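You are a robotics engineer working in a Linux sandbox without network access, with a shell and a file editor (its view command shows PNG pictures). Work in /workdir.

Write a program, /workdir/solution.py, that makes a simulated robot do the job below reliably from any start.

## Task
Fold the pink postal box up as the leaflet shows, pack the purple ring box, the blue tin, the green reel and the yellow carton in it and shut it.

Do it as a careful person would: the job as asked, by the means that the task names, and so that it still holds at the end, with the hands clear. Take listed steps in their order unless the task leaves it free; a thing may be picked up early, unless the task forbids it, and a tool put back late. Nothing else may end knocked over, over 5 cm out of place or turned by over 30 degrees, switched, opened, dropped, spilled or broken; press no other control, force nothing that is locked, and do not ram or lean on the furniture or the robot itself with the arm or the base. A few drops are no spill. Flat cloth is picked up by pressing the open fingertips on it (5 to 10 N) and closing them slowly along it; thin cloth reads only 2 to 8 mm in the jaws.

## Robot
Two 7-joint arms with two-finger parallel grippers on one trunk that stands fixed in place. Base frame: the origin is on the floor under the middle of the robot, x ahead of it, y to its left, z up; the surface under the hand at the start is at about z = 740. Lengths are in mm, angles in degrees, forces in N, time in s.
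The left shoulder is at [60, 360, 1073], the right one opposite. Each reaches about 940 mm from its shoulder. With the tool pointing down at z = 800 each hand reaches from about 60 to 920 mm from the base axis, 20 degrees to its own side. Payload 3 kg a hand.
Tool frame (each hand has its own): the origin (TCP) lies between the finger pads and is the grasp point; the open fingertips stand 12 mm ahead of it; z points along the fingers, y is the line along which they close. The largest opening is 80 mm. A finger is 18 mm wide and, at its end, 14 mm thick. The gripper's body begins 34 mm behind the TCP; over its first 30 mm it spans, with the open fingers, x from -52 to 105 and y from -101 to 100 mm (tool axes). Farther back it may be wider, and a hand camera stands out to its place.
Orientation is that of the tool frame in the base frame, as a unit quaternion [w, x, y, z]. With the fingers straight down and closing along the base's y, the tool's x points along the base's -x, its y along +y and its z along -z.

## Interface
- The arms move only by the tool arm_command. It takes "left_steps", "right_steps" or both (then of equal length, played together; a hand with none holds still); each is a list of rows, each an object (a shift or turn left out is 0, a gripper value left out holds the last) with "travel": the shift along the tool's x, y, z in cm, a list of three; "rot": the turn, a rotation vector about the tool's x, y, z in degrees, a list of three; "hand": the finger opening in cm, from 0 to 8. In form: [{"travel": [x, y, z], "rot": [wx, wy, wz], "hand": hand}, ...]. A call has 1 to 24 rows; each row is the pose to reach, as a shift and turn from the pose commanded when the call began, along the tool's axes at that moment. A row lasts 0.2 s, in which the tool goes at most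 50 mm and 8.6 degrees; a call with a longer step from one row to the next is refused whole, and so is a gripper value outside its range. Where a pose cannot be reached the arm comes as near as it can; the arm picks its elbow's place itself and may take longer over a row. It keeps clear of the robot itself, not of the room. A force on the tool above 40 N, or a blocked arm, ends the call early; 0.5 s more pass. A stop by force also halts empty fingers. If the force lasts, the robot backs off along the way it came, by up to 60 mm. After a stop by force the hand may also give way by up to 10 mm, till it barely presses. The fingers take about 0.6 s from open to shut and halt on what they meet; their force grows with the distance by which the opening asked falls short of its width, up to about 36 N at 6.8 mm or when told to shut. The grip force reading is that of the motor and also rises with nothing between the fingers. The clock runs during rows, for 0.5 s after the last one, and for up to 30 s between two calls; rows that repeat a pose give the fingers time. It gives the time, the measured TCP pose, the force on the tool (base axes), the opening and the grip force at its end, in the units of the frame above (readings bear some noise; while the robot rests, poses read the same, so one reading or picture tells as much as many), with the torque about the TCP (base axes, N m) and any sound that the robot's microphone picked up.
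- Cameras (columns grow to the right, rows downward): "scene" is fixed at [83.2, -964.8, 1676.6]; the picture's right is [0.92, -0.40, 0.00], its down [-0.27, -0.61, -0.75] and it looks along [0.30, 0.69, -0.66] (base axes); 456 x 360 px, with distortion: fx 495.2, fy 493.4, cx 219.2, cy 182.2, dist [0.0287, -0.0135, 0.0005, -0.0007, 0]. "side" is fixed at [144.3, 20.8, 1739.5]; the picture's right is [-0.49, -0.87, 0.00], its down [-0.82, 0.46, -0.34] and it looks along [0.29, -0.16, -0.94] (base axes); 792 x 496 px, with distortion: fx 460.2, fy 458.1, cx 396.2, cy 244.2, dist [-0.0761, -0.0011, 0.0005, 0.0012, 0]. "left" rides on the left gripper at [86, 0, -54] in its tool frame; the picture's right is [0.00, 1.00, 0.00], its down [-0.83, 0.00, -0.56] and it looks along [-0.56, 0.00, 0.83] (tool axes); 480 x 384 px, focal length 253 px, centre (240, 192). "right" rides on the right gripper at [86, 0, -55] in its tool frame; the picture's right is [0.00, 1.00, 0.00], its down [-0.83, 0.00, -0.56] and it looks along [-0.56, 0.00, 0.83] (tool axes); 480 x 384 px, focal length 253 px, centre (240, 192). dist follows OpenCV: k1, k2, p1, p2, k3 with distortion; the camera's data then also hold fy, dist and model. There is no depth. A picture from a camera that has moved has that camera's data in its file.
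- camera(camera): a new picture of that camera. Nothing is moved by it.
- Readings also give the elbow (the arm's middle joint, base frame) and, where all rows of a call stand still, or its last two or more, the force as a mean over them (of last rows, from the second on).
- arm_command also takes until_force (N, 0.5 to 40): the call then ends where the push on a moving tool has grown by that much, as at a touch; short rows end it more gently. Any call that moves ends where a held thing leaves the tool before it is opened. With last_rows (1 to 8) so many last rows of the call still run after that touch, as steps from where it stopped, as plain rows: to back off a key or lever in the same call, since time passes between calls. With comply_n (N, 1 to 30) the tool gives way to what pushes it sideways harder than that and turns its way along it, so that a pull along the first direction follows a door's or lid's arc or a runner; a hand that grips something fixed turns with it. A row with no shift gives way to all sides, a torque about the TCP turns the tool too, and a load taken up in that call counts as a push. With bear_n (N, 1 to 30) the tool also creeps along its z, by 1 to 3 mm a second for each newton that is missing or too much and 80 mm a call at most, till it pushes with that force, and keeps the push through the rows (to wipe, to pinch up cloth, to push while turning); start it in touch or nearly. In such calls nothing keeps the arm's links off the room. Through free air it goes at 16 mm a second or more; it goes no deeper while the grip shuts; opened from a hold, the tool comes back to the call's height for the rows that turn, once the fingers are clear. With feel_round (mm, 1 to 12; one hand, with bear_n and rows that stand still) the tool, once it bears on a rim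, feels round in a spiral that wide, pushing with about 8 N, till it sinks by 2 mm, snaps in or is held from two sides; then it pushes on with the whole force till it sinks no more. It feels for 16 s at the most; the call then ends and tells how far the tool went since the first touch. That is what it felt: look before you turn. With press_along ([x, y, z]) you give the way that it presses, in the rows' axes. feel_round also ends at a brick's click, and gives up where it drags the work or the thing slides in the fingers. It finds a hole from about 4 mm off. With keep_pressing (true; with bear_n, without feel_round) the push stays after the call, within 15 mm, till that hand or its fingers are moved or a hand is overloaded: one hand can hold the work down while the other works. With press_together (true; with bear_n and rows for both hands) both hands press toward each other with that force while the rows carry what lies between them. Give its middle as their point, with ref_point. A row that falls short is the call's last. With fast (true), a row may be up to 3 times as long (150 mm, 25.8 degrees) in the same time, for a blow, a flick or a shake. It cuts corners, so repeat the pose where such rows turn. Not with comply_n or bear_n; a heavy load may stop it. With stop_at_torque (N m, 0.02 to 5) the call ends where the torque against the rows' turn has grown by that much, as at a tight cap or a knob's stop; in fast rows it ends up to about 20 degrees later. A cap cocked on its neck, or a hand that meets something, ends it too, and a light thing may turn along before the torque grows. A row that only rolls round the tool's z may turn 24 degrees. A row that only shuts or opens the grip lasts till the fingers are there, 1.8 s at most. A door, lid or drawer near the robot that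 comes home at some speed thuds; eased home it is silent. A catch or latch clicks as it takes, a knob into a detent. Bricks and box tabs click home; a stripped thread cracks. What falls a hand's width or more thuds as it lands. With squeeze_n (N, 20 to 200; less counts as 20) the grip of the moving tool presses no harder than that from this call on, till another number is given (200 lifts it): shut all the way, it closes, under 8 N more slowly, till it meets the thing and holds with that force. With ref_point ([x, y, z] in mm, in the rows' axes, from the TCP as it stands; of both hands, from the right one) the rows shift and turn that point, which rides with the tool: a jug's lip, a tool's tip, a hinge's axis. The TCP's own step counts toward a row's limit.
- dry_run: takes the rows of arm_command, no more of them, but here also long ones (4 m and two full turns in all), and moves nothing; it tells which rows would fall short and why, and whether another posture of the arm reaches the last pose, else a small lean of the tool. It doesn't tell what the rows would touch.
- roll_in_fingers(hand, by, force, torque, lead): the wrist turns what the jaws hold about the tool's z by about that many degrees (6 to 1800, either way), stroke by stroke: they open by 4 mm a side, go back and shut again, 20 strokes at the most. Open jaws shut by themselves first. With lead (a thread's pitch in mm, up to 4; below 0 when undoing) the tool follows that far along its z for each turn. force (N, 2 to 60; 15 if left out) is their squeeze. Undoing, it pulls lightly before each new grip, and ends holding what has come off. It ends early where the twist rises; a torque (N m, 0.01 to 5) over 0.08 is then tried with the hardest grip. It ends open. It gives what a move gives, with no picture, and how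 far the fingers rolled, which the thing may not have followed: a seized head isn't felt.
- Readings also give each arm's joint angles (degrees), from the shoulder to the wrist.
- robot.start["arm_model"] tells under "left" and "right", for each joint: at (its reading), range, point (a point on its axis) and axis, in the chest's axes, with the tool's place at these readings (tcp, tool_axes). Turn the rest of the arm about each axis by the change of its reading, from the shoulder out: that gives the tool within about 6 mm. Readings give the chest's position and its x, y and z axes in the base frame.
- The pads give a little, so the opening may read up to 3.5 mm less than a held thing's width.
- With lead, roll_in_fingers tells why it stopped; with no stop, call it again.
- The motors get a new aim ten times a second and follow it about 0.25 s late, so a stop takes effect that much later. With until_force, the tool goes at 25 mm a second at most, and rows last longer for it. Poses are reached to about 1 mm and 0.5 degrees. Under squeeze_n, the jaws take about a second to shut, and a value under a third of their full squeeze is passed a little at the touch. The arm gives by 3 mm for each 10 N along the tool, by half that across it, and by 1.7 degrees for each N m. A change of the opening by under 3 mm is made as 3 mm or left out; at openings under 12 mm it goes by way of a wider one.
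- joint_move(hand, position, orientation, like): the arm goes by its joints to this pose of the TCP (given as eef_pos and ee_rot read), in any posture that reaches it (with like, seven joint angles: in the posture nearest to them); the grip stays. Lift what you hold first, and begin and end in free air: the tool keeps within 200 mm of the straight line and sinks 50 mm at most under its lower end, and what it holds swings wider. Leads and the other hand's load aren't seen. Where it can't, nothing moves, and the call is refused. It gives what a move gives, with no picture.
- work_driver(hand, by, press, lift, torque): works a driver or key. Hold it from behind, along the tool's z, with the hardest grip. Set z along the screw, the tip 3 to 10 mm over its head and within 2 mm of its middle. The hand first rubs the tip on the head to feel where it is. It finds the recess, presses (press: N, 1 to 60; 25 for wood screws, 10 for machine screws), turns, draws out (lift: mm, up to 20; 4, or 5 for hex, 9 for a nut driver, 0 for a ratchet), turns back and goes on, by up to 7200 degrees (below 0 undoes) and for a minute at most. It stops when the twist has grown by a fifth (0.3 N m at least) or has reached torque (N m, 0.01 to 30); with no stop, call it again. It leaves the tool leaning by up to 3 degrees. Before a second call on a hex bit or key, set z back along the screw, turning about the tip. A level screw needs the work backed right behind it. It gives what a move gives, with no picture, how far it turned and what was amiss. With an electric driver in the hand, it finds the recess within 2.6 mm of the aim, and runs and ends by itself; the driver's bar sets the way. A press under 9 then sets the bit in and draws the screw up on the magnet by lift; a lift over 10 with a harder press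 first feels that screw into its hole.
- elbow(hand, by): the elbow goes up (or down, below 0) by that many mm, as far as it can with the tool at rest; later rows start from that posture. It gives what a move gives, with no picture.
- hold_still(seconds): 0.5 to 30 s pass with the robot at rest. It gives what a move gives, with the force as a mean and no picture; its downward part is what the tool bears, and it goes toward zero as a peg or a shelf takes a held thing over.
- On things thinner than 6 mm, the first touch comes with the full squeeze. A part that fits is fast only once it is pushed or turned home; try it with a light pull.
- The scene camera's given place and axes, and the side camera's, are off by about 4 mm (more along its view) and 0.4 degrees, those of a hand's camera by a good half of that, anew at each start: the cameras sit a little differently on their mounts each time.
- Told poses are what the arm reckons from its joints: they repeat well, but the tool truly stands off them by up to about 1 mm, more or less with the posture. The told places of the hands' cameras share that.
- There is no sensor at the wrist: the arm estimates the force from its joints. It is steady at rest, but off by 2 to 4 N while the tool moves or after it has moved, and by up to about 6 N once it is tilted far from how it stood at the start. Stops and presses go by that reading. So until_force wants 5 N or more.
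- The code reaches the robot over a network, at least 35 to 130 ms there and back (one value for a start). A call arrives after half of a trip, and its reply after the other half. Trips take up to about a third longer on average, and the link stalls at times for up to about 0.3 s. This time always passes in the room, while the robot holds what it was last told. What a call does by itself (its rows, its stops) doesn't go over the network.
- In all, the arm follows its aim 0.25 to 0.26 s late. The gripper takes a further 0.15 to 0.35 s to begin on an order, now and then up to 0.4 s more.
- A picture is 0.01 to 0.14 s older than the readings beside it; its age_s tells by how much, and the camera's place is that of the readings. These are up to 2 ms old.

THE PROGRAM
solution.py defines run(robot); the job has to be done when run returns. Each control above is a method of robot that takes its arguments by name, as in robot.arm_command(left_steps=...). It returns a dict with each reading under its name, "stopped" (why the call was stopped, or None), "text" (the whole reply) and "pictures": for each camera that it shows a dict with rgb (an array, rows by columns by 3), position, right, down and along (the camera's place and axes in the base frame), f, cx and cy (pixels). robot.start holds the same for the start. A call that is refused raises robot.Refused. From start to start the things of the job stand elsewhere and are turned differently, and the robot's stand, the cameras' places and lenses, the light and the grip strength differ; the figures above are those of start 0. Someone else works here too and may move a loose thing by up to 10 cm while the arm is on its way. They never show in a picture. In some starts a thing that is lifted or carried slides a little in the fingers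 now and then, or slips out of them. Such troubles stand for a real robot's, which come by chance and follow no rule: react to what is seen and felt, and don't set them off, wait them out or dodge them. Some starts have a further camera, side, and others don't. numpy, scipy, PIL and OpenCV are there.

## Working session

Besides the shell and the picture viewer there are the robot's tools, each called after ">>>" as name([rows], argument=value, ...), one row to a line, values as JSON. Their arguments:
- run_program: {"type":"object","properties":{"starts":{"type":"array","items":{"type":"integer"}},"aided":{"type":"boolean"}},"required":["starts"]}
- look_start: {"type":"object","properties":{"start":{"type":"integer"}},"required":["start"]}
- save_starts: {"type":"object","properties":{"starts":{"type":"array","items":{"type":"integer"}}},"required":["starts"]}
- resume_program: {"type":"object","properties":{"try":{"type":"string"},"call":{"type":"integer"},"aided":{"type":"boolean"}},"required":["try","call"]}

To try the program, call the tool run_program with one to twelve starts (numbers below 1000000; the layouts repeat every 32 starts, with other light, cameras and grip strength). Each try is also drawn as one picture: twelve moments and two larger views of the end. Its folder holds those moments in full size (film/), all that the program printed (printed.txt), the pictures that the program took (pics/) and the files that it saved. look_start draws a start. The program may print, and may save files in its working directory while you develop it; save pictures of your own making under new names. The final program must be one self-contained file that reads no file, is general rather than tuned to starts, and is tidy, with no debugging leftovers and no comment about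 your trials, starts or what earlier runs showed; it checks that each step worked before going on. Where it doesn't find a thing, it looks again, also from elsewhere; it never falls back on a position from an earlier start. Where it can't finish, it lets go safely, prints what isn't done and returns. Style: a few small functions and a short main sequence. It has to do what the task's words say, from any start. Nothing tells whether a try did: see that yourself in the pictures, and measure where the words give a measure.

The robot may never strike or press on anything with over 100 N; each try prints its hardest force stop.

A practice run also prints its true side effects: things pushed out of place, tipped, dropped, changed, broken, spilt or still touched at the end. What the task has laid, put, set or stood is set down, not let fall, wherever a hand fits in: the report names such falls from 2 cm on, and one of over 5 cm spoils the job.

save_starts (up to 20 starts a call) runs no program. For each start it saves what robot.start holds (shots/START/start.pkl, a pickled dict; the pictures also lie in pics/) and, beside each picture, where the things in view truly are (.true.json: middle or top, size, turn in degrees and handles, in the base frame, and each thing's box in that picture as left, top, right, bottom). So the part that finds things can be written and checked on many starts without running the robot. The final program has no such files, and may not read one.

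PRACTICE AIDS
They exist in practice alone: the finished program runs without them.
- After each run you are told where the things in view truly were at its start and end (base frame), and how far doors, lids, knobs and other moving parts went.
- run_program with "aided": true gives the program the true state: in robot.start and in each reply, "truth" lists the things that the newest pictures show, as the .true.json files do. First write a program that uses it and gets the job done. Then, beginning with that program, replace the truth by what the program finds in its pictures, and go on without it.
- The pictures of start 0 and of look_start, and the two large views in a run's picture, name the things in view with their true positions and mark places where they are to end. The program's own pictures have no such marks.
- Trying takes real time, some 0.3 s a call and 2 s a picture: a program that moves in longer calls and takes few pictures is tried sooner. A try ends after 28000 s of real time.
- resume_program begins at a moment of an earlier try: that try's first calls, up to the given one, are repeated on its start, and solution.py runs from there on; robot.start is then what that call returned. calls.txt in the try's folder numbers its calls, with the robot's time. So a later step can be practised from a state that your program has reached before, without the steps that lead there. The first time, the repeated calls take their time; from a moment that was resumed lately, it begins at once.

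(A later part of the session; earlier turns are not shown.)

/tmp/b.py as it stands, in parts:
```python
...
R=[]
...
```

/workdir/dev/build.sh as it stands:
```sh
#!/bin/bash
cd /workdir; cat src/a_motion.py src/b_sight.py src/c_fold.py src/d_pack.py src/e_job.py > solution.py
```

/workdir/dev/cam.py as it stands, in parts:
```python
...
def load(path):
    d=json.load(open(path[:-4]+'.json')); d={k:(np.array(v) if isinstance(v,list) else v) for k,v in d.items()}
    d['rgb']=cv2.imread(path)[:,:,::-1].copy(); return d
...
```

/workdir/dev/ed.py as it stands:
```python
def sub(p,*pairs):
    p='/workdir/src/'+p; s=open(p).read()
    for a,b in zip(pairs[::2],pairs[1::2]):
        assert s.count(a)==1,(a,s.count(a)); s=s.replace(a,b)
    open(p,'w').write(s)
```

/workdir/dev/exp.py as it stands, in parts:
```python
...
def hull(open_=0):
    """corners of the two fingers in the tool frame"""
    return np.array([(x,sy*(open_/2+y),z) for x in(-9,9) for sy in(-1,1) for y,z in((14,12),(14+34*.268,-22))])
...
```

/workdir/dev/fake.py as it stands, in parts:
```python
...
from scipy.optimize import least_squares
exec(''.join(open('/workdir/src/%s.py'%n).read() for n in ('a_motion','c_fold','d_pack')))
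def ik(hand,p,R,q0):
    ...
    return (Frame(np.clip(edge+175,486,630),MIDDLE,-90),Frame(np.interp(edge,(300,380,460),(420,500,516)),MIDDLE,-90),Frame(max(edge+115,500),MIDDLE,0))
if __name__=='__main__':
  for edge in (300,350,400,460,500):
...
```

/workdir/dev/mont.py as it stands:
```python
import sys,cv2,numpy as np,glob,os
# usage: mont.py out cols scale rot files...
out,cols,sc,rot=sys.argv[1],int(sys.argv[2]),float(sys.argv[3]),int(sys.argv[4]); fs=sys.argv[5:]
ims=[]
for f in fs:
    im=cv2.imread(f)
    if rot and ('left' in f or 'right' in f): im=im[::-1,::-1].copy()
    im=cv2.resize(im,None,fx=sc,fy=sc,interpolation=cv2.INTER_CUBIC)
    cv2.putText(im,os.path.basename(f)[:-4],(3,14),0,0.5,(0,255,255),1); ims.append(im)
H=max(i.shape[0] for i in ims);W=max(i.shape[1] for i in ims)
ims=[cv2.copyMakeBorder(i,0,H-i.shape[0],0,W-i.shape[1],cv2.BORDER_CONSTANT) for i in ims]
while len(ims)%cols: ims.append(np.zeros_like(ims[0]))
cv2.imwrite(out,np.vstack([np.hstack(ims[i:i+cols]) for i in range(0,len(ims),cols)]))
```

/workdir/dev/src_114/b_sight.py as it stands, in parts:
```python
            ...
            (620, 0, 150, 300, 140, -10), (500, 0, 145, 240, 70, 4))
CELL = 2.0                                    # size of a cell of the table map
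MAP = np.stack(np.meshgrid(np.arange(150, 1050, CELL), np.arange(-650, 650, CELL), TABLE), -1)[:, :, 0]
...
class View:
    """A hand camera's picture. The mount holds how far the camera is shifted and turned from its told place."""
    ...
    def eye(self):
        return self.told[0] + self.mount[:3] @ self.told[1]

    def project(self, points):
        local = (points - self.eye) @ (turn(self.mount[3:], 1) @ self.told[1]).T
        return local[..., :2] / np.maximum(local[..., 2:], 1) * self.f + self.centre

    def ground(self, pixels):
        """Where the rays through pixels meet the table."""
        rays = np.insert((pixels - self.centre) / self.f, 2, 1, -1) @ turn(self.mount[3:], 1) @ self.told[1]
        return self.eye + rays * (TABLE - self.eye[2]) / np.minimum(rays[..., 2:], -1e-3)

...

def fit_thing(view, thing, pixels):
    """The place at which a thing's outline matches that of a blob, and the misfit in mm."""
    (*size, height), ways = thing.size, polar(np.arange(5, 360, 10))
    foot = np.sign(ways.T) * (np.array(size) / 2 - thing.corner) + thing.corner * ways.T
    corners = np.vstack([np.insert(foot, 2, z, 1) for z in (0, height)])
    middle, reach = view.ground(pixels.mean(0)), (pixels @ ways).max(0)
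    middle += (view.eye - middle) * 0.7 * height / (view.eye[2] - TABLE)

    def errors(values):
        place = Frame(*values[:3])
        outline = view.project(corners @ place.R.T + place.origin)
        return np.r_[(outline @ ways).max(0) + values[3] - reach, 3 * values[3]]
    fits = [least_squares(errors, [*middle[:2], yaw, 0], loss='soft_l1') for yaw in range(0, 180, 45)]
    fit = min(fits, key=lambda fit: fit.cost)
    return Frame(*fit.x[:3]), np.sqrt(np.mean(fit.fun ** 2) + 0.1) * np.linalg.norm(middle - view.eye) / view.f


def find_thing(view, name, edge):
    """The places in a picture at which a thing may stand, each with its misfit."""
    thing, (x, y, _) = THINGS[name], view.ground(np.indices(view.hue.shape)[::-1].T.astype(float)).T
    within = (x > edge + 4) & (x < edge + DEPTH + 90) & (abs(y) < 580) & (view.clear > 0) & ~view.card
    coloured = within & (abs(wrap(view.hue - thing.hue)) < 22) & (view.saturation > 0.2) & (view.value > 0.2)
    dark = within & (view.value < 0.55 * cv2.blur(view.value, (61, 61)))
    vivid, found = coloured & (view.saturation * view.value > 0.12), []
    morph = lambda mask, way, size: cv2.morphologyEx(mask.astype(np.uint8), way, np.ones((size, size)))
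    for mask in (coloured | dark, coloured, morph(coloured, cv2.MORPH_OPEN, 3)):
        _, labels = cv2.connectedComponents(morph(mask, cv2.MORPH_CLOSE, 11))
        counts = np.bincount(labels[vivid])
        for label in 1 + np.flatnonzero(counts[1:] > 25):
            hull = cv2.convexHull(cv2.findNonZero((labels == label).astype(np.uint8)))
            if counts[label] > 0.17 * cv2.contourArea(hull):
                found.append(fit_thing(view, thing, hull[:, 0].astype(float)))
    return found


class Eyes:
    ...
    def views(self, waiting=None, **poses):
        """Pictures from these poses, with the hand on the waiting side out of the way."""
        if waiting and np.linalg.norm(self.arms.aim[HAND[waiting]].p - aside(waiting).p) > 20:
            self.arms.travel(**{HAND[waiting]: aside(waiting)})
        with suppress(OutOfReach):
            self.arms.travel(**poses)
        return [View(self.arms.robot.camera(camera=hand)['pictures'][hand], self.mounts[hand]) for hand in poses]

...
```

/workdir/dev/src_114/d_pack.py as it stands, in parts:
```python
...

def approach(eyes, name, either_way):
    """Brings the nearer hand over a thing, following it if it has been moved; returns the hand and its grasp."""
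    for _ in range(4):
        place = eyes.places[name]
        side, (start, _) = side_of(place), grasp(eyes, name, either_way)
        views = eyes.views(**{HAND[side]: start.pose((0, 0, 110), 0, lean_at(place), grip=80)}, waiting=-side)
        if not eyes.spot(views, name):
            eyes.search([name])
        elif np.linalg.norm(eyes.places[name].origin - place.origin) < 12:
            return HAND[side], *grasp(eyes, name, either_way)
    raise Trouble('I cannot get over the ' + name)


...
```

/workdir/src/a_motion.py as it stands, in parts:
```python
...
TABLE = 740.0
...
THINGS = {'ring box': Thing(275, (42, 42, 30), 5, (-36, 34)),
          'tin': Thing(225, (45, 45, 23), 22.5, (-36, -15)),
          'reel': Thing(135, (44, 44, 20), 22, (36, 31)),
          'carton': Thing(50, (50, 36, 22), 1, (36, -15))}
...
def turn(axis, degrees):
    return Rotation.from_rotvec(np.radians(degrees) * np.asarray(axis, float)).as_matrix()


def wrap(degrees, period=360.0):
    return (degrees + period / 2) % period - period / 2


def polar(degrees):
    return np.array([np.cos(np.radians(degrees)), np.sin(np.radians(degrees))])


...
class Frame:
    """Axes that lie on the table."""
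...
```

```bash
cd /workdir && cat src/c_fold.py
```

```text
# ---------------------------------------------------------------- folding

HANDHOLDS = (((-118, 88), (118, 88)), ((0, -137), (0, 250)), ((-118, -91), (108, 185)), ((118, -91), (-108, 185)))
FINGERS = np.array([(x, s * y, z) for x in (-9, 9) for s in (-1, 1) for y, z in ((14, 0), (23, -34))])    # when shut


def outward(side):
    """The heading that points away from the box's middle."""
    return 90 - 90 * side


def hold_down(frame, point, heading, lean, grip, force=20):
    """Hover pose and way down of open fingertips that hold flat card on the table with about this force."""
    hover, *down = (frame.pose((*point, z), heading, lean, part=TOE, grip=grip, speed=v)
                    for z, v in ((90, None), (20, 20), (8, 6), (4 - force / 2, 3)))
    return hover, down


def slide(arms, points, frames):
    """Shut fingers press on points of the flat blank and take it through the frames."""
    heading = 180 - wrap(frames[-1].yaw - frames[0].yaw) / 2 - frames[0].yaw
    at = lambda frame, hand, z, speed=None: frame.pose((*points[hand], z), heading, grip=0, speed=speed)
    arms.travel(**{HAND[s]: at(frames[0], HAND[s], 20) if HAND[s] in points else aside(s) for s in HAND})
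    arms.move(**{hand: [at(frames[0], hand, 8, 6), at(frames[0], hand, 1, 3)] for hand in points})
    stroke = (frames[0], frames[0], *frames, frames[-1])
    arms.move(**{hand: [at(frame, hand, 1, 5) for frame in stroke] for hand in points}, bear_n=14)
    arms.move(**{hand: [at(frames[-1], hand, 30, 8)] for hand in points})
    arms.settle(points)


def slide_blank(arms, frame, goal):
    """One stroke toward the goal. To turn the blank both hands press on small panels, which pivot easily."""
    middle, pivot = frame.sub(0, 53), goal.sub(0, 20)
    spin, pivot = wrap(goal.yaw - frame.yaw), Frame(*pivot.origin[:2], frame.yaw)
    if np.linalg.norm(middle.origin - pivot.origin) > 70:
        return slide(arms, {HAND[side_of(middle)]: (0, 53)}, [frame, pivot.sub(0, -53)])
    strokes = []
    for pair in HANDHOLDS:
        for left, right in (pair, pair[::-1]):
            slant = wrap(frame.yaw + np.degrees(np.arctan2(*np.subtract(left, right)[::-1])) - 90)
            part = np.clip(spin, -45 - slant, 45 - slant)
            if abs(slant) < 50:
                strokes.append((abs(spin - part) + abs(slant) / 20, part, {'left': left, 'right': right}))
    _, part, points = min(strokes, key=lambda stroke: stroke[0])
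    turned = [pivot.sub(0, 0, a).sub(0, -53) for a in np.linspace(0, part, 2 + int(abs(part) / 5))]
    slide(arms, points, [frame] + turned * int(abs(part) > 10) + [goal] * int(part == spin))


def lift_edge(arms, hand, hinge, length, camera, holder):
    """A finger's flank lifts the flat panel along hinge's x by its edge, then gets under it and raises it further."""
    other = 'left' if hand == 'right' else 'right'
    at = lambda x, z, roll=0, speed=None: hinge.pose((x, 0, z), 90 * camera, 0, -camera * (3 + roll),
                                                     (0, -14 * camera, 12), 0, speed)
    hover, down = holder
    arms.travel(**{hand: at(length + 6.5, 90), other: hover})
    arms.move(**{hand: [at(length - 20, 25, 12, 20)] * 4, other: down[:1]})    # the elbows make room before the touch
    arms.move(**{hand: [at(length + 6.5, z, speed=v) for z, v in ((20, 10), (5, 8), (-1, 3))], other: down})
    lift = [at(*polar(a) * (length - 6, length - 3), np.clip(a - 12, 0, 9), 2) for a in range(5, 46, 5)]
    under = [at(length + 12, 28, 9, 8), at(length + 12, 8, speed=10), at(length + 6.5, 0, speed=4)]
    rise = [at((length - 5) * polar(a)[0], max(length * polar(a)[1] - 9, 0), speed=3) for a in range(15, 56, 10)]
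    away = [at(length + 10, 28, speed=8), at(length + 10, 80)]
    arms.move(**{hand: [at(length - 6, -1, speed=3), *lift, *under, *rise, *away]})
    arms.move(**{other: [hover._replace(speed=20)]})


def lift_side(arms, frame, side):
    holder = hold_down(frame, (-50 * side, 0), outward(-side), 17, 80)
    lift_edge(arms, HAND[side], frame.sub(96.5 * side, 0, outward(side)), 43, -side, holder)


def sweep_point(angle, length, radius):
    """Where a fingertip's edge stands, from a hinge, to hold its panel at an angle."""
    c, s = polar(angle)
    if angle <= 90:
        return (length - 4) * c + 1.5 * s, 0, np.clip(length * s - 8, 1.5, radius)
    return radius * c + 1.5 * s, 0, max(1.5 + radius * s - 1.5 * c, 1.5)


def crease(arms, side, holder, finger, length, radius, top, hold):
    """While the other hand holds the box down, a finger sweeps a lifted panel to top, and lets it spring back."""
    hand, other, (hover, down) = HAND[side], HAND[-side], holder
    sweep = lambda angles, speed: [finger(sweep_point(a, length, radius), a, speed) for a in angles]
    arms.travel(**{hand: finger((length + 10, 0, 70), 0, None), other: hover})
    arms.move(**{hand: [finger((length + 10, 0, z), 0, v) for z, v in ((15, 20), (8, 6), (1.5, 3))], other: down})
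    arms.move(**{hand: sweep([15, 25, 35, 45, 60, 75, *np.linspace(90, top, 5)], 5)})
    arms.wait(hold)
    arms.move(**{hand: sweep(np.linspace(top, 50, 6), 10) + [finger((length + 5, 0, 80), 0, 20)]})
    arms.move(**{other: [hover._replace(speed=20)]})


def heel_at(hinge):
    """Poses in which the heel of the shut fingers pushes a panel about this hinge."""
    return lambda point, angle, speed: hinge.pose(point, 0, np.interp(angle, (135, 150), (0, 10)), 0, HEEL, 0, speed)


def crease_side(arms, frame, side, top):
    holder = hold_down(frame, (-62 * side, 0), outward(-side), 10, 60)
    crease(arms, side, holder, heel_at(frame.sub(96.5 * side, 0, outward(side))), 43, 30, top, 10)


def ear_pose(frame, side, wall, end, angle, clear=0, speed=None):
    """Shut fingers behind the foot of an ear (end -1 front, 1 back) that is folded by angle on its wall."""
    c, s = polar(np.interp(angle, (0, 60), (wall, 82)))
    up, out, along = np.array([side * c, 0, s]), np.array([side * s, 0, -c]), end * Y
    c, s = polar(angle)
    ear, face = along * c - out * s, out * c + along * s
    heading = outward(side) + side * end * np.interp(angle, (0, 70, 90, 150), (0, 70, 70, 0))
    lean = np.interp(angle, (0, 45, 90, 110), (15, 10, 3, 0))
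    flank = max(-FINGERS @ attitude(heading, lean).T @ face)
    point = ((96.5 * side, 63.5 * end, 1.5) + ear * np.interp(angle, (90, 155), (36, 29)) + up * 10
             + face * (1.5 + flank + clear))
    return frame.pose(point, heading, lean, grip=0, speed=speed)


def fold_ears(arms, frame, side, ends, walls):
    """One hand holds the box by the opposite wall; the other folds the ears of a side well past square."""
    hand, at = HAND[side], lambda *pose: ear_pose(frame, side, walls[side], *pose)
    over = lambda end: shifted(at(end, 0, 10), frame.R @ (22 * side, 0, 70))
    arms.travel(**{hand: over(ends[0])})
    arms.straighten(hand)
    pinch_side(arms, frame, -side, 0, 0, walls[-side], splay=12)
    for end in ends:
        arms.move(**{hand: [over(end), at(end, 0, 10, 20), *(at(end, a, 0, 9) for a in np.linspace(0, 157, 14))]})
        arms.wait(4)
        away = shifted(at(end, 80, 3, 30), frame.R @ (40 * side, 0, 60))
        arms.move(**{hand: [*(at(end, a, 0, 14) for a in np.linspace(157, 80, 5)), away]})
    let_go(arms, HAND[-side])


def square_sides(arms, frame):
    """Both hands push the side walls upright."""
    at = lambda s, x, z, speed=None: frame.pose((s * x, 0, z), outward(s), part=HEEL, grip=0, speed=speed)
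    arms.travel(**{HAND[s]: at(s, 122, 25) for s in HAND})
    arms.move(**{HAND[s]: [at(s, 98, 25, 5), at(s, 98, 25), at(s, 122, 25, 10)] for s in HAND})


def pinch_side(arms, frame, side, y, lean, angle=90, tilt=0, splay=0):
    """A hand takes its side wall, which stands at angle; returns the pose in which it holds it, splayed by splay."""
    hand = HAND[side]
    held = frame.pose((side * (96.5 + 18.5 * polar(splay)[1]), y, 20), 90, lean, side * splay)
    out = frame.R[:, 0] * side * 30 * polar(angle + splay)[0]
    down = frame.swung(shifted(held, out), 66.5, tilt, grip=24, speed=15)
    arms.travel(**{hand: shifted(down, -60 * down.R[:, 2], speed=None)})
    arms.move(**{hand: [down, frame.swung(held, 66.5, tilt, speed=5)]})
    if not 1 < arms.grip(hand, 0, squeeze_n=200) < 5:
        raise Trouble('the side wall is not in the fingers')
    return held


def tip_forward(arms, frame, held):
    """Tips the tray onto its front, so that the table starts the front wall's crease."""
    angles = (*range(0, 46, 5), 45, 45, 45, *range(40, -1, -5))
    arms.move(left=[frame.swung(held, -66.5, -a, speed=15) for a in angles])


def astride(frame, outer, inner, speed=3):
    """The tips of the open fingers on either side of the front wall, each at its y and z."""
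    gap, rise = np.subtract(inner, outer)
    roll = np.degrees(np.arctan2(rise, gap))
    return frame.pose((56, *np.add(inner, outer) / 2), 0, 0, roll, grip=np.hypot(gap, rise), speed=speed)


def sweep_front(arms, frame):
    """The right hand's far finger takes the lifted front wall up by its edge, then bends the inner wall over."""
    arc = ((-174, 21), (-174, 12), (-158, 12), (-152, 27), (-141, 45), (-122, 66),
           (-98, 79), (-72, 85), (-48, 85), (-30, 75), (-22, 63), (-21, 52))
    sweep = [frame.pose((56, y, z), 0, part=(0, -36, 12), grip=44, speed=6) for y, z in arc]
    arms.travel(right=sweep[0]._replace(speed=None))
    arms.move(right=sweep[1:])
    arms.move(right=[astride(frame, outer, (-36, 51)) for outer in ((-96, 51), (-94, 37))], loose=True)


def gather_front(arms, frame):
    """The right hand pushes up a front wall that has sprung back, its far finger riding over the inner wall."""
    arms.travel(right=astride(frame, (-170, 27), (-118, 55), None))
    arms.move(right=[astride(frame, *p, 5) for p in (((-100, 27), (-48, 55)), ((-80, 33), (-36, 54)))], loose=True)


def pinch_front(arms, frame):
    """The right hand pinches the inner wall down. Where it lands on an ear, easing off lets the ear slip under it."""
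    down = (((-70, 38), (-38, 50)), ((-70, 33), (-40, 39)), ((-70, 29), (-43, 29)), ((-72, 19), (-34, 14)))
    shut = (((-72, 15), (-41, 11)), ((-71, 13.5), (-47, 11)), ((-69, 12.5), (-53, 12)), ((-68, 12), (-58, 12)))
    blocked = True
    for _ in range(8):
        blocked = arms.move(right=[astride(frame, *p) for p in down * blocked + shut], loose=True, until_force=22)
        if not blocked and arms.grip('right', 0, squeeze_n=200) < 10.5:
            return
    raise Trouble('the inner wall does not go down')


def seat_tabs(arms, frame):
    """Both hands bear down on the wall, harder each time, till the tabs click into their slots."""
    top = lambda z, speed=None: frame.pose((-72, -62, z), 180, 12, grip=0, speed=speed)
    pinch = lambda z, grip=None: frame.pose((56, -63, z), 0, grip=grip, speed=3)
    arms.move(left=[top(80)] * 3 + [top(54, 8)])
    before = arms.clicks
    for depth in (35, 32, 30):
        arms.move(left=[top(depth, 2)] * 4, right=[pinch(3, 0)] * 4, loose=True, squeeze_n=20)
        arms.grip('right', 14)
        arms.move(left=[top(54, 5)], right=[pinch(13)], loose=True)
        if arms.clicks > before:
            break
        arms.grip('right', 0, squeeze_n=200)
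    arms.move(left=[top(70, 8)], right=[pinch(13, 14 if arms.clicks > before else 80)] * 2, loose=True)
    arms.move(right=[pinch(70)._replace(speed=8)])


def carry(arms, frame, goal, held):
    """Slides the tray by its pinched wall until frame lies at goal."""
    spin, ways = wrap(goal.yaw - frame.yaw), []
    for k in np.linspace(0, 1, 2 + int(abs(spin) / 6)):
        R = turn(Z, spin * k)
        origin = frame.origin + (goal.origin - frame.origin) * k
        ways.append(Way(origin + R @ (held.p - frame.origin) + 0.5 * Z, R @ held.R, speed=12))
    arms.move(left=ways + [shifted(ways[-1], -0.5 * Z)])
    return shifted(ways[-1], -0.5 * Z, speed=None)


def crease_back(arms, start, frame):
    """Brings the tray to frame, tips it onto its back wall and leaves it propped up, the lid flat on the table."""
    arms.travel(right=aside(1))
    lean = -np.interp(frame.origin[0], (420, 500), (24, 36))
    held = carry(arms, start, frame, pinch_side(arms, start, -1, -15, lean))
    arms.move(left=[frame.swung(held, 66.5, a, speed=15) for a in range(0, 89, 8)])
    arms.wait(3)
    arms.move(left=[frame.swung(held, 66.5, a, speed=15) for a in (80, 72, 64, 56, 48, 43)])
    hover, down = hold_down(frame, (65, 198), 0, 17, 20)
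    arms.travel(right=hover)
    arms.move(right=down)
    let_go(arms, 'left')
    arms.move(right=[down[-1], down[-2]._replace(speed=3), hover._replace(speed=20)])


def lift_flap(arms, frame):
    lift_edge(arms, 'right', frame.sub(52, 233, 90), 35, -1, hold_down(frame, (-55, 172), 180, 18, 80, 26))


def crease_flap(arms, frame, top):
    """The flap is creased short of square: its spring against the inner wall keeps the lid shut."""
    hinge = frame.sub(45, 233, 90)
    pad = lambda point, _, speed: hinge.pose(np.maximum(point, (-99, 0, 4)), 270, 12, 0, (9, -25, 12), 50, speed)
    crease(arms, 1, hold_down(frame, (-45, 155), 180, 18, 30), pad, 35, 22, top, 2)


def lift_wing(arms, frame, side):
    holder = hold_down(frame, (-50 * side, 178), outward(-side), 10, 50)
    lift_edge(arms, HAND[side], frame.sub(92 * side, 183, outward(side)), 36, side, holder)


def crease_wing(arms, frame, side, top):
    holder = hold_down(frame, (-45 * side, 178), outward(-side), 8, 50)
    crease(arms, side, holder, heel_at(frame.sub(92 * side, 183, outward(side))), 36, 24, top, 2)


def stand_tray(arms, frame, tilt, edge):
    """Rocks the propped-up tray back onto its base, well inside the table's edge."""
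    arms.travel(right=aside(1))
    held = pinch_side(arms, frame, -1, 0, -np.interp(frame.origin[0], (420, 500), (13, 20)), tilt=tilt)
    arms.move(left=[frame.swung(held, 66.5, a, speed=10) for a in np.linspace(tilt, 0, 7)])
    if frame.origin[0] < edge + 50:
        carry(arms, frame, Frame(edge + 70, MIDDLE, -90), held)
    let_go(arms, 'left')


# ---------------------------------------------------------------- shutting

def turn_tray(arms, frame, goal):
    """Brings the packed tray round, so that each hand has room on its side of the lid."""
    arms.travel(right=aside(1))
    carry(arms, frame, goal, pinch_side(arms, frame, -1, 0, -20))
    let_go(arms, 'left')


def lid_pose(frame, angle, speed):
    """One finger on the outside of the lid, swung by angle from lying flat; the other ends up behind the back wall."""
    hinge = (66.5, 1.5) + 43 * polar(min(angle, 90))
    radius = 101 if angle <= 90 else np.interp(angle, (90, 120, 157, 180), (101, 80, 76, 71))
    y, z = hinge + radius * polar(angle) + (1.5 + 7 * abs(polar(angle - 153)[1])) * polar(angle - 90)
    return frame.pose((62, y, z), 180, 0, 27, (0, -45, 12), 76, speed)


def shut_lid(arms, frame, angle):
    """The left hand swings the lid over; the right one keeps the box from sliding, then tucks the flap in."""
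    stop = lambda y, z, speed: frame.pose((35, y, z), 270, 43, part=HEEL, grip=80, speed=speed)
    tuck = lambda y, z, speed: frame.pose((118, y, z), 270, 30, part=HEEL, grip=80, speed=speed)
    angles = [angle] + [a for a in (45, 60, 75, 90, 105, 120, 135, 147, 157) if a > angle]
    swing = [lid_pose(frame, a, 10) for a in angles]
    arms.travel(left=shifted(swing[0], 25 * frame.R[:, 1], speed=25), right=stop(-85, 60, None))
    arms.move(right=[stop(-80, 40, 10), stop(-68.5, 40, 3)])
    arms.move(left=swing)
    arms.move(right=[stop(-105, 42, 8), tuck(-105, 50, 15), tuck(-95, 86, 15), tuck(-70, 82, 6), tuck(-45, 68, 3)])
    arms.move(left=[lid_pose(frame, 172, 2)], right=[tuck(-46, 58, 2)])
    arms.move(right=[tuck(-85, 64, 4), tuck(-170, 90, 25)])
    arms.move(left=[lid_pose(frame, a, 2) for a in (178, 182)])
    arms.wait(8)
    arms.move(left=[lid_pose(frame, 177, 2), shifted(lid_pose(frame, 177, 8), frame.R @ (0, 25, 50))])
```

```bash
cd /workdir && cat dev/rs0.sh dev/rs.sh dev/cam.py src/t_spy.py; cat dev/full.txt; ls runs/127_start1021/pics | tail -40; ls runs/127_start1026/pics | tail -40
```

```text
#!/bin/bash
# rs0.sh : spy build with arms only (no saved state); body from stdin
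cd /workdir; ( cat dev/slow.txt; echo "def run(robot):"; echo "    arms=Arms(Spy(robot)); eyes=Eyes(arms)"; sed 's/^/    /' ) | bash dev/spy.sh -
#!/bin/bash
# rs.sh run call : spy build whose run() has arms, eyes revived from that state; body from stdin
cd /workdir; S=$(python -c "
import pickle,sys,numpy as np
s=pickle.load(open('runs/$1/state$2.pkl','rb'))
f=lambda v: {k:f(x) for k,x in v.items()} if isinstance(v,dict) else [f(x) for x in v] if isinstance(v,(tuple,list,np.ndarray)) else float(v)
print(repr(f(s)))")
( cat dev/slow.txt; echo "def run(robot):"; echo "    arms,eyes=revive(robot,$S)"; sed 's/^/    /' ) | bash dev/spy.sh -
import numpy as np, cv2, json, pickle
def load(path):
    d=json.load(open(path[:-4]+'.json')); d={k:(np.array(v) if isinstance(v,list) else v) for k,v in d.items()}
    d['rgb']=cv2.imread(path)[:,:,::-1].copy(); return d
def ray(p,uv):
    K=np.array([[p['f'],0,p['cx']],[0,p.get('fy',p['f']),p['cy']],[0,0,1]])
    n=cv2.undistortPoints(np.array(uv,float).reshape(-1,1,2),K,np.array(p.get('dist',np.zeros(5)),float)).reshape(-1,2)
    return n[:,:1]*p['right']+n[:,1:]*p['down']+p['along']
def onz(p,uv,z):
    d=ray(p,uv); return p['position']+d*((z-p['position'][2])/d[:,2:])
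def proj(p,P):
    P=np.array(P,float).reshape(-1,3)-p['position']; c=np.stack([P@p['right'],P@p['down'],P@p['along']],1)
    x,y=c[:,0]/c[:,2],c[:,1]/c[:,2]; k=p.get('dist',np.zeros(5)); r=x*x+y*y; s=1+k[0]*r+k[1]*r*r
    xd=x*s+2*k[2]*x*y+k[3]*(r+2*x*x); yd=y*s+k[2]*(r+2*y*y)+2*k[3]*x*y
    return np.stack([xd*p['f']+p['cx'],yd*p.get('fy',p['f'])+p['cy']],1)
def tri(obs):
    A=np.zeros((3,3));b=np.zeros(3)
    for p,uv in obs:
        d=ray(p,uv)[0]; d/=np.linalg.norm(d); M=np.eye(3)-np.outer(d,d); A+=M; b+=M@p['position']
    return np.linalg.solve(A,b)

np.set_printoptions(suppress=True,linewidth=200,precision=1)
import pickle,traceback
T={}; LOG=[]; JL=[]
class Spy:
    def __init__(s,r): s.r=r; s.start=r.start; s.Refused=r.Refused; s.n=0; s.pics=[]
    def __getattr__(s,n):
        def f(**k):
            r=getattr(s.r,n)(**k); s.n+=1
            ex=[l for l in r['text'].split('\n') if l.strip() and not l.startswith(('time','left_','right_','chest','stops so','left joints','right joints','hardest'))] if n=='arm_command' else []
            ex=[l for l in ex if 'as much as was asked' not in l and 'bear_n' not in k and not('until_force' in k and 'limit' not in l and 'left the' not in l)]
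            if n!='camera':
                JL.append((s.n,n,r['left_eef_pos'],r['left_joint angles'],r['left_elbow'],r['right_eef_pos'],r['right_joint angles'],r['right_elbow']))
                if r['left_elbow'][1]>425 or r['right_elbow'][1]<-470: print(' #%d'%s.n,'elbows',r['left_elbow'][1],r['right_elbow'][1])
            else: pickle.dump(JL,open('joints.pkl','wb'))
            if ex and 'click' not in ex[0] and 'Drawing' not in ex[0]: print(' #%d'%s.n,re.sub(r'\(the readings.*|; the commanded.*','',' | '.join(ex))[:130])
            for t in r.get('truth') or []: T[t['name'].replace('pink postal box','').strip() or 'box']=dict(t,n=s.n)
            return r
        return f
TN={'back':'back wall','flap':'lid flap','front':'front wall','top':'wall top','inner':'inner wall','left wing':'left lid wing','right wing':'right lid wing'}
LONG={'ring box':'purple ring box','tin':'blue tin','reel':'green reel','carton':'yellow carton'}
SH=lambda k:''.join(w[0] for w in k.split()) if ' ' in k else k
def truth_box(N):
    if 'box' not in N: return {}
    tilt=N['box']['tilt']; b={k:N[TN.get(k,k)]['now']-(tilt if k=='back' else 0) for k in PANELS if 'now' in N.get(TN.get(k,k),{})}; b['base']=tilt
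    P=[];Q=[]
    for n,q in (('box',(0,0)),('left side',(-96.5,0)),('right side',(96.5,0)),('front wall',(0,-66.5)),('back wall',(0,66.5))):
        if n in N: P.append(N[n].get('pivot',N[n]['centre'])); Q.append(q)
    if len(P)>1:
        P=np.array(P)[:,:2];Q=np.array(Q,float); Q[:,1]=66.5+(Q[:,1]-66.5)*np.cos(np.radians(tilt)); p=P-P.mean(0); q=Q-Q.mean(0)
        b['yaw']=np.degrees(np.arctan2((q[:,0]*p[:,1]-q[:,1]*p[:,0]).sum(),(p*q).sum())); b['x'],b['y']=P.mean(0)-turn(Z,b['yaw'])[:2,:2]@Q.mean(0)
    return b
_look,_views,_spot,_fit,_cal=Eyes.look,Eyes.views,Eyes.spot,fit_box,Eyes.calibrate
Q=[]
def fit_box(*a): r=_fit(*a); Q.append(r[1]); return r
def views(self,waiting=None,**poses):
    v=_views(self,waiting,**poses); n=self.arms.robot.n
    LOG.append(([f.name for f in traceback.extract_stack()][-5:-1],n,list(poses),{k:t for k,t in T.items() if t['n']>n-len(poses)},dict(edge=self.edge,box=dict(self.box or {}),mounts={h:m.copy() for h,m in self.mounts.items()},places={k:(*p.origin[:2],p.yaw) for k,p in self.places.items()})))
    pickle.dump(LOG,open('views.pkl','wb')); return v
def look(self,expected=(),*a):
    Q.clear()
    try: return _look(self,expected,*a)
    finally:
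        b=self.box; t=truth_box(LOG[-1][3]); n=self.arms.robot.n
        s='#%d %d %d %d'%(n,round(b['x']),round(b['y']),round(wrap(b['yaw'])))
        if 'x' in t:
            e=(b['x']-t['x'],b['y']-t['y'],wrap(b['yaw']-t['yaw']))
            if np.hypot(*e[:2])>1.8 or abs(e[2])>.9: s+=' ERR %.1f %.1f %.1f'%e
        if min(Q)<.86: s+=' q'+','.join('%.2f'%q for q in Q)
        for k in PANELS:
            bad=k in t and abs(b[k]-t[k])>3.5
            if bad and (k in expected or abs(b[k]-t[k])>7): s+=' %s%d/%d'%(SH(k),round(b[k]),round(t[k]))
            elif k in expected and abs(b[k]-look.A.get(k,0))>2.5: s+=' %s%d'%(SH(k),round(b[k]))
        look.A=dict(b); stage=[f.name for f in traceback.extract_stack() if f.name in STAGE][:1]
        open('log.txt','a').write(s+' '+' '.join(stage)+'\n'); COUNT[stage[0] if stage else '']=COUNT.get(stage[0] if stage else '',0)+1
        if 'ERR' in s and not all(b[k]==0 for k in PANELS) or len(Q)>1 or re.search(r' (?!top|inner)[a-z]+-?\d+/',s): print(s)
        pickle.dump(dict(edge=self.edge,box=self.box,mounts=self.mounts,places={k:(*p.origin[:2],p.yaw) for k,p in self.places.items()}),open('state%d.pkl'%n,'wb'))
look.A={}; COUNT={}; STAGE=[f.__name__ for f in STEPS.values()]
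def spot(self,views,name):
    ok=_spot(self,views,name); t=T.get(LONG[name])
    if ok and t and t['n']>self.arms.robot.n-2:
        e=self.places[name].origin[:2]-t['centre'][:2]
        if np.hypot(*e)>(3 if len(views)==1 else 6): print(' #%d'%self.arms.robot.n,name,'off',e)
    elif not ok: print(' #%d'%self.arms.robot.n,name,'unseen')
    return ok
Eyes.look,Eyes.views,Eyes.spot=look,views,spot
_run=run
def run(robot): _run(Spy(robot)); print(list(COUNT.values()))
def revive(robot,state):
    arms=Arms(Spy(robot)); eyes=Eyes(arms); s=pickle.load(open(state,'rb')) if isinstance(state,str) else state
    eyes.edge,eyes.box=s['edge'],s['box']; eyes.places={k:Frame(*p) for k,p in s['places'].items()}
    for h in eyes.mounts: eyes.mounts[h][:]=s['mounts'][h]
    return arms,eyes
mv=arms.move
def move(**o):
    try: mv(**o)
    finally: show(''); print('   ',np.round(arms.reply['left_joint angles']),np.round(arms.reply['right_joint angles']))
arms.move=move; arms.travel=lambda **k:None
428_left.json
428_left.png
429_right.json
429_right.png
434_left.json
434_left.png
438_left.json
438_left.png
439_right.json
439_right.png
442_left.json
442_left.png
450_left.json
450_left.png
451_right.json
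451_right.png
454_left.json
454_left.png
456_left.json
456_left.png
457_right.json
457_right.png
460_left.json
460_left.png
462_left.json
462_left.png
463_right.json
463_right.png
466_left.json
466_left.png
474_left.json
474_left.png
475_right.json
475_right.png
478_left.json
478_left.png
480_left.json
480_left.png
481_right.json
481_right.png
334_left.json
334_left.png
335_right.json
335_right.png
347_left.json
347_left.png
348_right.json
348_right.png
353_left.json
353_left.png
364_left.json
364_left.png
365_right.json
365_right.png
368_left.json
368_left.png
370_left.json
370_left.png
380_left.json
380_left.png
381_right.json
381_right.png
385_left.json
385_left.png
387_left.json
387_left.png
388_right.json
388_right.png
390_left.json
390_left.png
391_right.json
391_right.png
394_left.json
394_left.png
395_right.json
395_right.png
399_left.json
399_left.png
400_right.json
400_right.png
```

```bash
cd /workdir && python dev/mont.py /tmp/m1.png 3 1 0 runs/127_start1021/pics/{414,425,434,442,454,466}_left.png runs/127_start1026/pics/{370,387,390}_left.png
```

```text
[ WARN:0@0.009] global loadsave.cpp:275 findDecoder imread_('runs/127_start1021/pics/414_left.png'): can't open/read file: check file path/integrity
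Traceback (most recent call last):
  File "/workdir/dev/mont.py", line 8, in <module>
    im=cv2.resize(im,None,fx=sc,fy=sc,interpolation=cv2.INTER_CUBIC)
cv2.error: OpenCV(4.12.0) /io/opencv/modules/imgproc/src/resize.cpp:4208: error: (-215:Assertion failed) !ssize.empty() in function 'resize'
```

View /tmp/m1.png

```text
The path /tmp/m1.png does not exist. Please provide a valid path.
```

```bash
cd /workdir && ls runs/127_start1021/pics/*.png | tail -45 | xargs -n1 basename | tr '\n' ' '; python dev/mont.py /tmp/m1.png 3 1 0 runs/127_start1021/pics/{434,442,454,460,466,478}_left.png runs/127_start1026/pics/{370,387,390}_left.png
```

```text
328_right.png 338_left.png 339_right.png 351_left.png 352_right.png 357_left.png 372_left.png 373_right.png 376_left.png 378_left.png 387_left.png 388_right.png 391_left.png 393_left.png 394_right.png 397_left.png 399_left.png 400_right.png 403_left.png 410_left.png 411_right.png 415_left.png 417_left.png 418_right.png 421_left.png 428_left.png 429_right.png 434_left.png 438_left.png 439_right.png 442_left.png 450_left.png 451_right.png 454_left.png 456_left.png 457_right.png 460_left.png 462_left.png 463_right.png 466_left.png 474_left.png 475_right.png 478_left.png 480_left.png 481_right.png 
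```

View /tmp/m1.png

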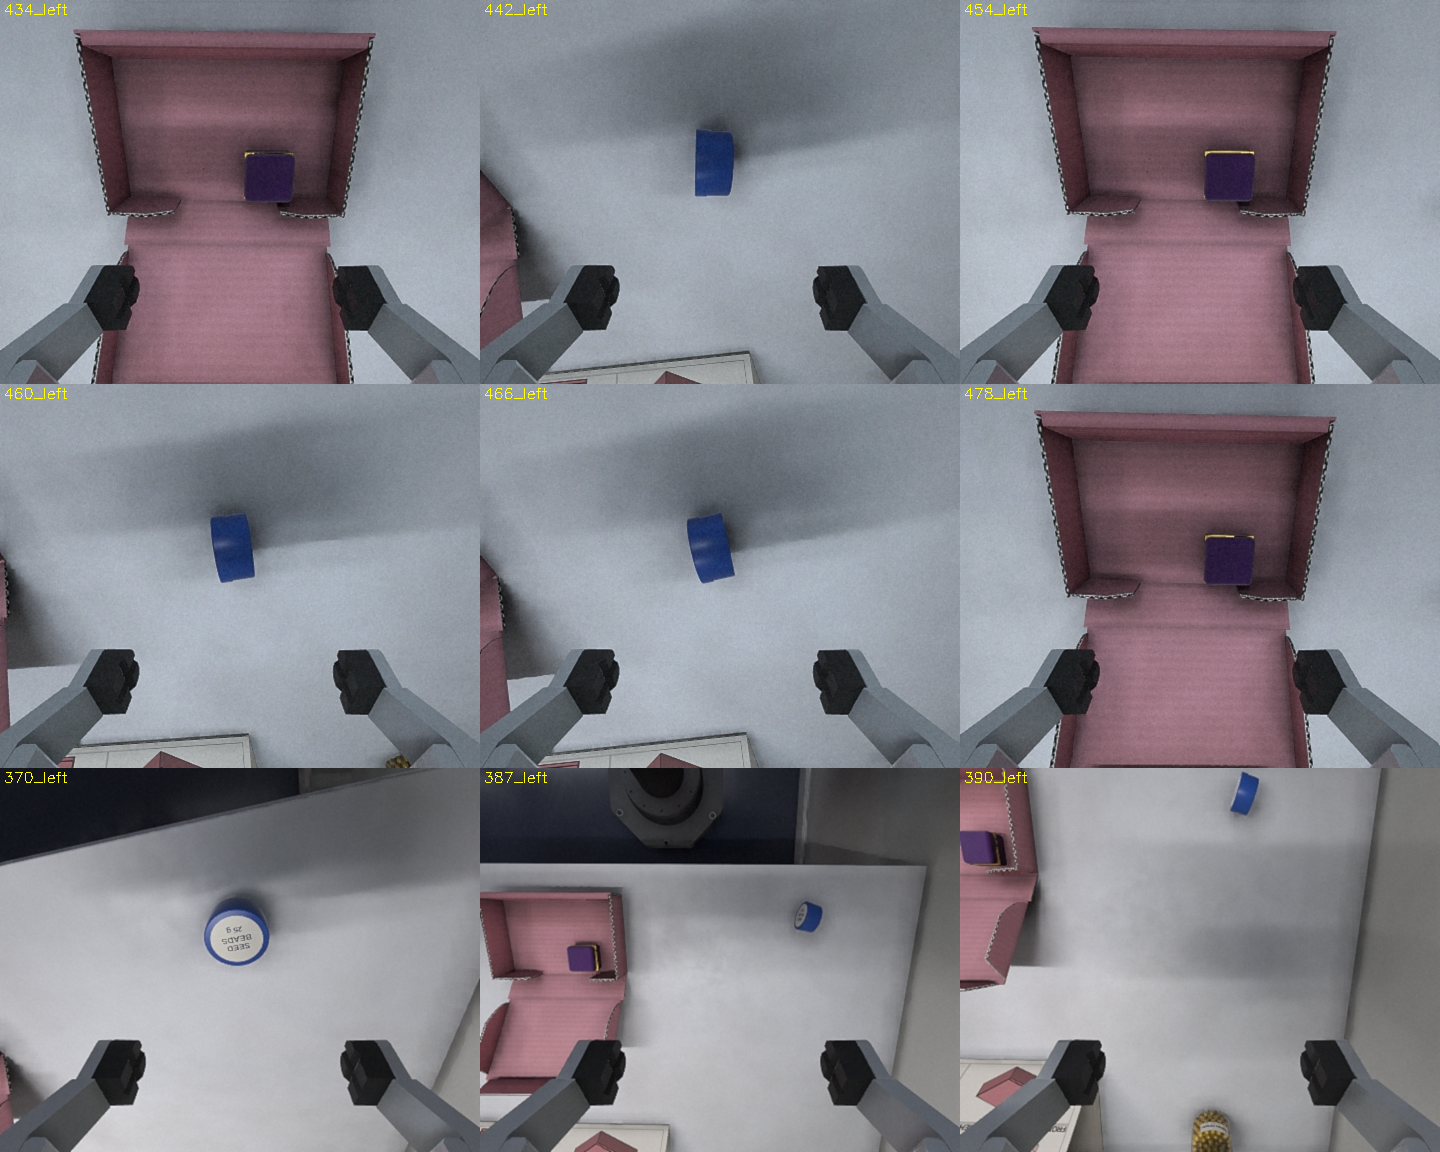

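```bash
cd /workdir && python - <<'E'
import sys; sys.path.insert(0,'dev')
from ed import sub
sub('b_sight.py', '''def fit_thing(view, thing, pixels):
    """The place at which a thing's outline matches that of a blob, and the misfit in mm."""
    (*size, height), ways = thing.size, polar(np.arange(5, 360, 10))
    foot = np.sign(ways.T) * (np.array(size) / 2 - thing.corner) + thing.corner * ways.T
    corners = np.vstack([np.insert(foot, 2, z, 1) for z in (0, height)])
    middle, reach = view.ground(pixels.mean(0)), (pixels @ ways).max(0)
    middle += (view.eye - middle) * 0.7 * height / (view.eye[2] - TABLE)

    def errors(values):
        place = Frame(*values[:3])
        outline = view.project(corners @ place.R.T + place.origin)
        return np.r_[(outline @ ways).max(0) + values[3] - reach, 3 * values[3]]
    fits = [least_squares(errors, [*middle[:2], yaw, 0], loss='soft_l1') for yaw in range(0, 180, 45)]
    fit = min(fits, key=lambda fit: fit.cost)
    return Frame(*fit.x[:3]), np.sqrt(np.mean(fit.fun ** 2) + 0.1) * np.linalg.norm(middle - view.eye) / view.f
''', '''def stances(thing):
    """Points round a thing as it stands upright, and as it lies tipped about y on each kind of side."""
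    length, width, height = thing.size
    foot = np.sign(WAYS.T) * (np.array([length, width]) / 2 - thing.corner) + thing.corner * WAYS.T
    upright = np.vstack([np.insert(foot, 2, z, 1) for z in (-height / 2, height / 2)])
    tipped = [upright @ (turn(Y, 90) @ turn(Z, spin)).T for spin in {0, 90 * (length != width)}]
    return [points - Z * points[:, 2].min() for points in (upright, *tipped)]


def fit_thing(view, points, pixels):
    """The place at which the outline of these points matches that of a blob, and the misfit in mm."""
    middle, reach = view.ground(pixels.mean(0)), (pixels @ WAYS).max(0)
    middle += (view.eye - middle) * 0.7 * points[:, 2].max() / (view.eye[2] - TABLE)

    def errors(values):
        place = Frame(*values[:3])
        outline = view.project(points @ place.R.T + place.origin)
        return np.r_[(outline @ WAYS).max(0) + values[3] - reach, 3 * values[3]]
    fits = [least_squares(errors, [*middle[:2], yaw, 0], loss='soft_l1') for yaw in range(0, 180, 45)]
    fit = min(fits, key=lambda fit: fit.cost)
    return Frame(*fit.x[:3]), np.sqrt(np.mean(fit.fun ** 2) + 0.1) * np.linalg.norm(middle - view.eye) / view.f
''','''def find_thing(view, name, edge):
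    """The places in a picture at which a thing may stand, each with its misfit."""
    thing, (x, y, _) = THINGS[name], view.ground(np.indices(view.hue.shape)[::-1].T.astype(float)).T
''','''def blobs(view, hue, edge):
    """The outlines of what has about this hue on the table, with and without the dark parts next to it."""
    x, y, _ = view.ground(np.indices(view.hue.shape)[::-1].T.astype(float)).T
''','wrap(view.hue - thing.hue)','wrap(view.hue - hue)',
'''found.append(fit_thing(view, thing, hull[:, 0].astype(float)))''','''found.append(hull[:, 0].astype(float))''',
'''CELL = 2.0 ''','''WAYS = polar(np.arange(5, 360, 10))           # the directions in which a thing's outline is measured
CELL = 2.0 ''')
E
cat dev/ed.py; cat dev/build.sh; ls runs/*/views.pkl | wc -l; ls runs/*/views.pkl | tail -50 | tr '\n' ' '
```

```text
def sub(p,*pairs):
    p='/workdir/src/'+p; s=open(p).read()
    for a,b in zip(pairs[::2],pairs[1::2]):
        assert s.count(a)==1,(a,s.count(a)); s=s.replace(a,b)
    open(p,'w').write(s)
#!/bin/bash
cd /workdir; cat src/a_motion.py src/b_sight.py src/c_fold.py src/d_pack.py src/e_job.py > solution.py
50
runs/084_start13/views.pkl runs/084_start21/views.pkl runs/086_start13/views.pkl runs/087_start21/views.pkl runs/088_start0/views.pkl runs/088_start1/views.pkl runs/088_start11/views.pkl runs/088_start16/views.pkl runs/088_start27/views.pkl runs/088_start3/views.pkl runs/089_start1/views.pkl runs/089_start11/views.pkl runs/089_start12/views.pkl runs/089_start19/views.pkl runs/089_start25/views.pkl runs/089_start3/views.pkl runs/091_start1/views.pkl runs/091_start2/views.pkl runs/091_start25/views.pkl runs/091_start4/views.pkl runs/091_start5/views.pkl runs/091_start6/views.pkl runs/092_start39/views.pkl runs/092_start40/views.pkl runs/092_start41/views.pkl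 runs/092_start42/views.pkl runs/092_start46/views.pkl runs/092_start47/views.pkl runs/092_start49/views.pkl runs/092_start50/views.pkl runs/093_start20/views.pkl runs/093_start22/views.pkl runs/093_start23/views.pkl runs/093_start24/views.pkl runs/093_start26/views.pkl runs/093_start28/views.pkl runs/093_start46/views.pkl runs/093_start50/views.pkl runs/105_start13/views.pkl runs/105_start20/views.pkl runs/105_start22/views.pkl runs/105_start28/views.pkl runs/105_start29/views.pkl runs/105_start30/views.pkl runs/105_start31/views.pkl runs/109_start28/views.pkl runs/110_start20/views.pkl runs/111_start29/views.pkl runs/112_start29/views.pkl runs/113_start29/views.pkl 
```

```bash
cd /workdir && cat > dev/st.py <<'E'
import sys,pickle,glob,os,numpy as np
sys.path.insert(0,'dev')
from cam import load
src=''.join(open('src/%s.py'%n).read() for n in ('a_motion','b_sight'))
exec(src)
LONG={'ring box':'purple ring box','tin':'blue tin','reel':'green reel','carton':'yellow carton'}
def fits(view,name,edge):
    out=[]
    for k,pts in enumerate(stances(THINGS[name])):
        o=[fit_thing(view,pts,b) for b in blobs(view,THINGS[name].hue,edge)]
        out.append(min(o,key=lambda o:o[1],default=(None,99)))
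    return out
def job(run):
    res=[]
    LOG=pickle.load(open(run+'/views.pkl','rb'))
    pics=sorted(glob.glob(run+'/pics/*.png'))
    pics=[p for p in pics if not os.path.basename(p).startswith('000')]
    i=0
    for stack,n,hands,truth,state in LOG:
        mine=pics[i:i+len(hands)]; i+=len(hands)
        kind='hover' if 'approach' in stack[-1] else 'search' if 'search' in stack else 'peek' if len(hands)==1 else None
        if kind is None or not state['edge']: continue
        for h,p in zip(hands,mine):
            assert h in p,(p,h)
            v=View(load(p),state['mounts'][h])
            for name in THINGS:
                t=truth.get(LONG[name])
                if not t: continue
                f=fits(v,name,state['edge'])
                res.append((p,kind,name,t['centre'],[(None if a is None else (*a.origin[:2],a.yaw),m) for a,m in f],np.linalg.norm(v.project(np.array(t['centre']))-(240,160))))
    return res
if __name__=='__main__':
    from multiprocessing import Pool
    runs=[os.path.dirname(p) for p in sorted(glob.glob('runs/*/views.pkl')) if p[5:8] in ('088','089','091','092','093','105') and '093_start46' not in p and '093_start50' not in p]
    def safe(r):
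        try: return job(r)
        except Exception as e: print(r,repr(e)[:100]); return []
    with Pool(os.cpu_count()) as P: R=sum(P.map(safe,runs,1),[])
    pickle.dump(R,open('/tmp/st.pkl','wb')); print(len(R))
E
nproc; time OMP_NUM_THREADS=1 OPENBLAS_NUM_THREADS=1 python dev/st.py
```

```text
2
2528
real	3m5.734s
user	5m41.301s
sys	0m12.446s
```

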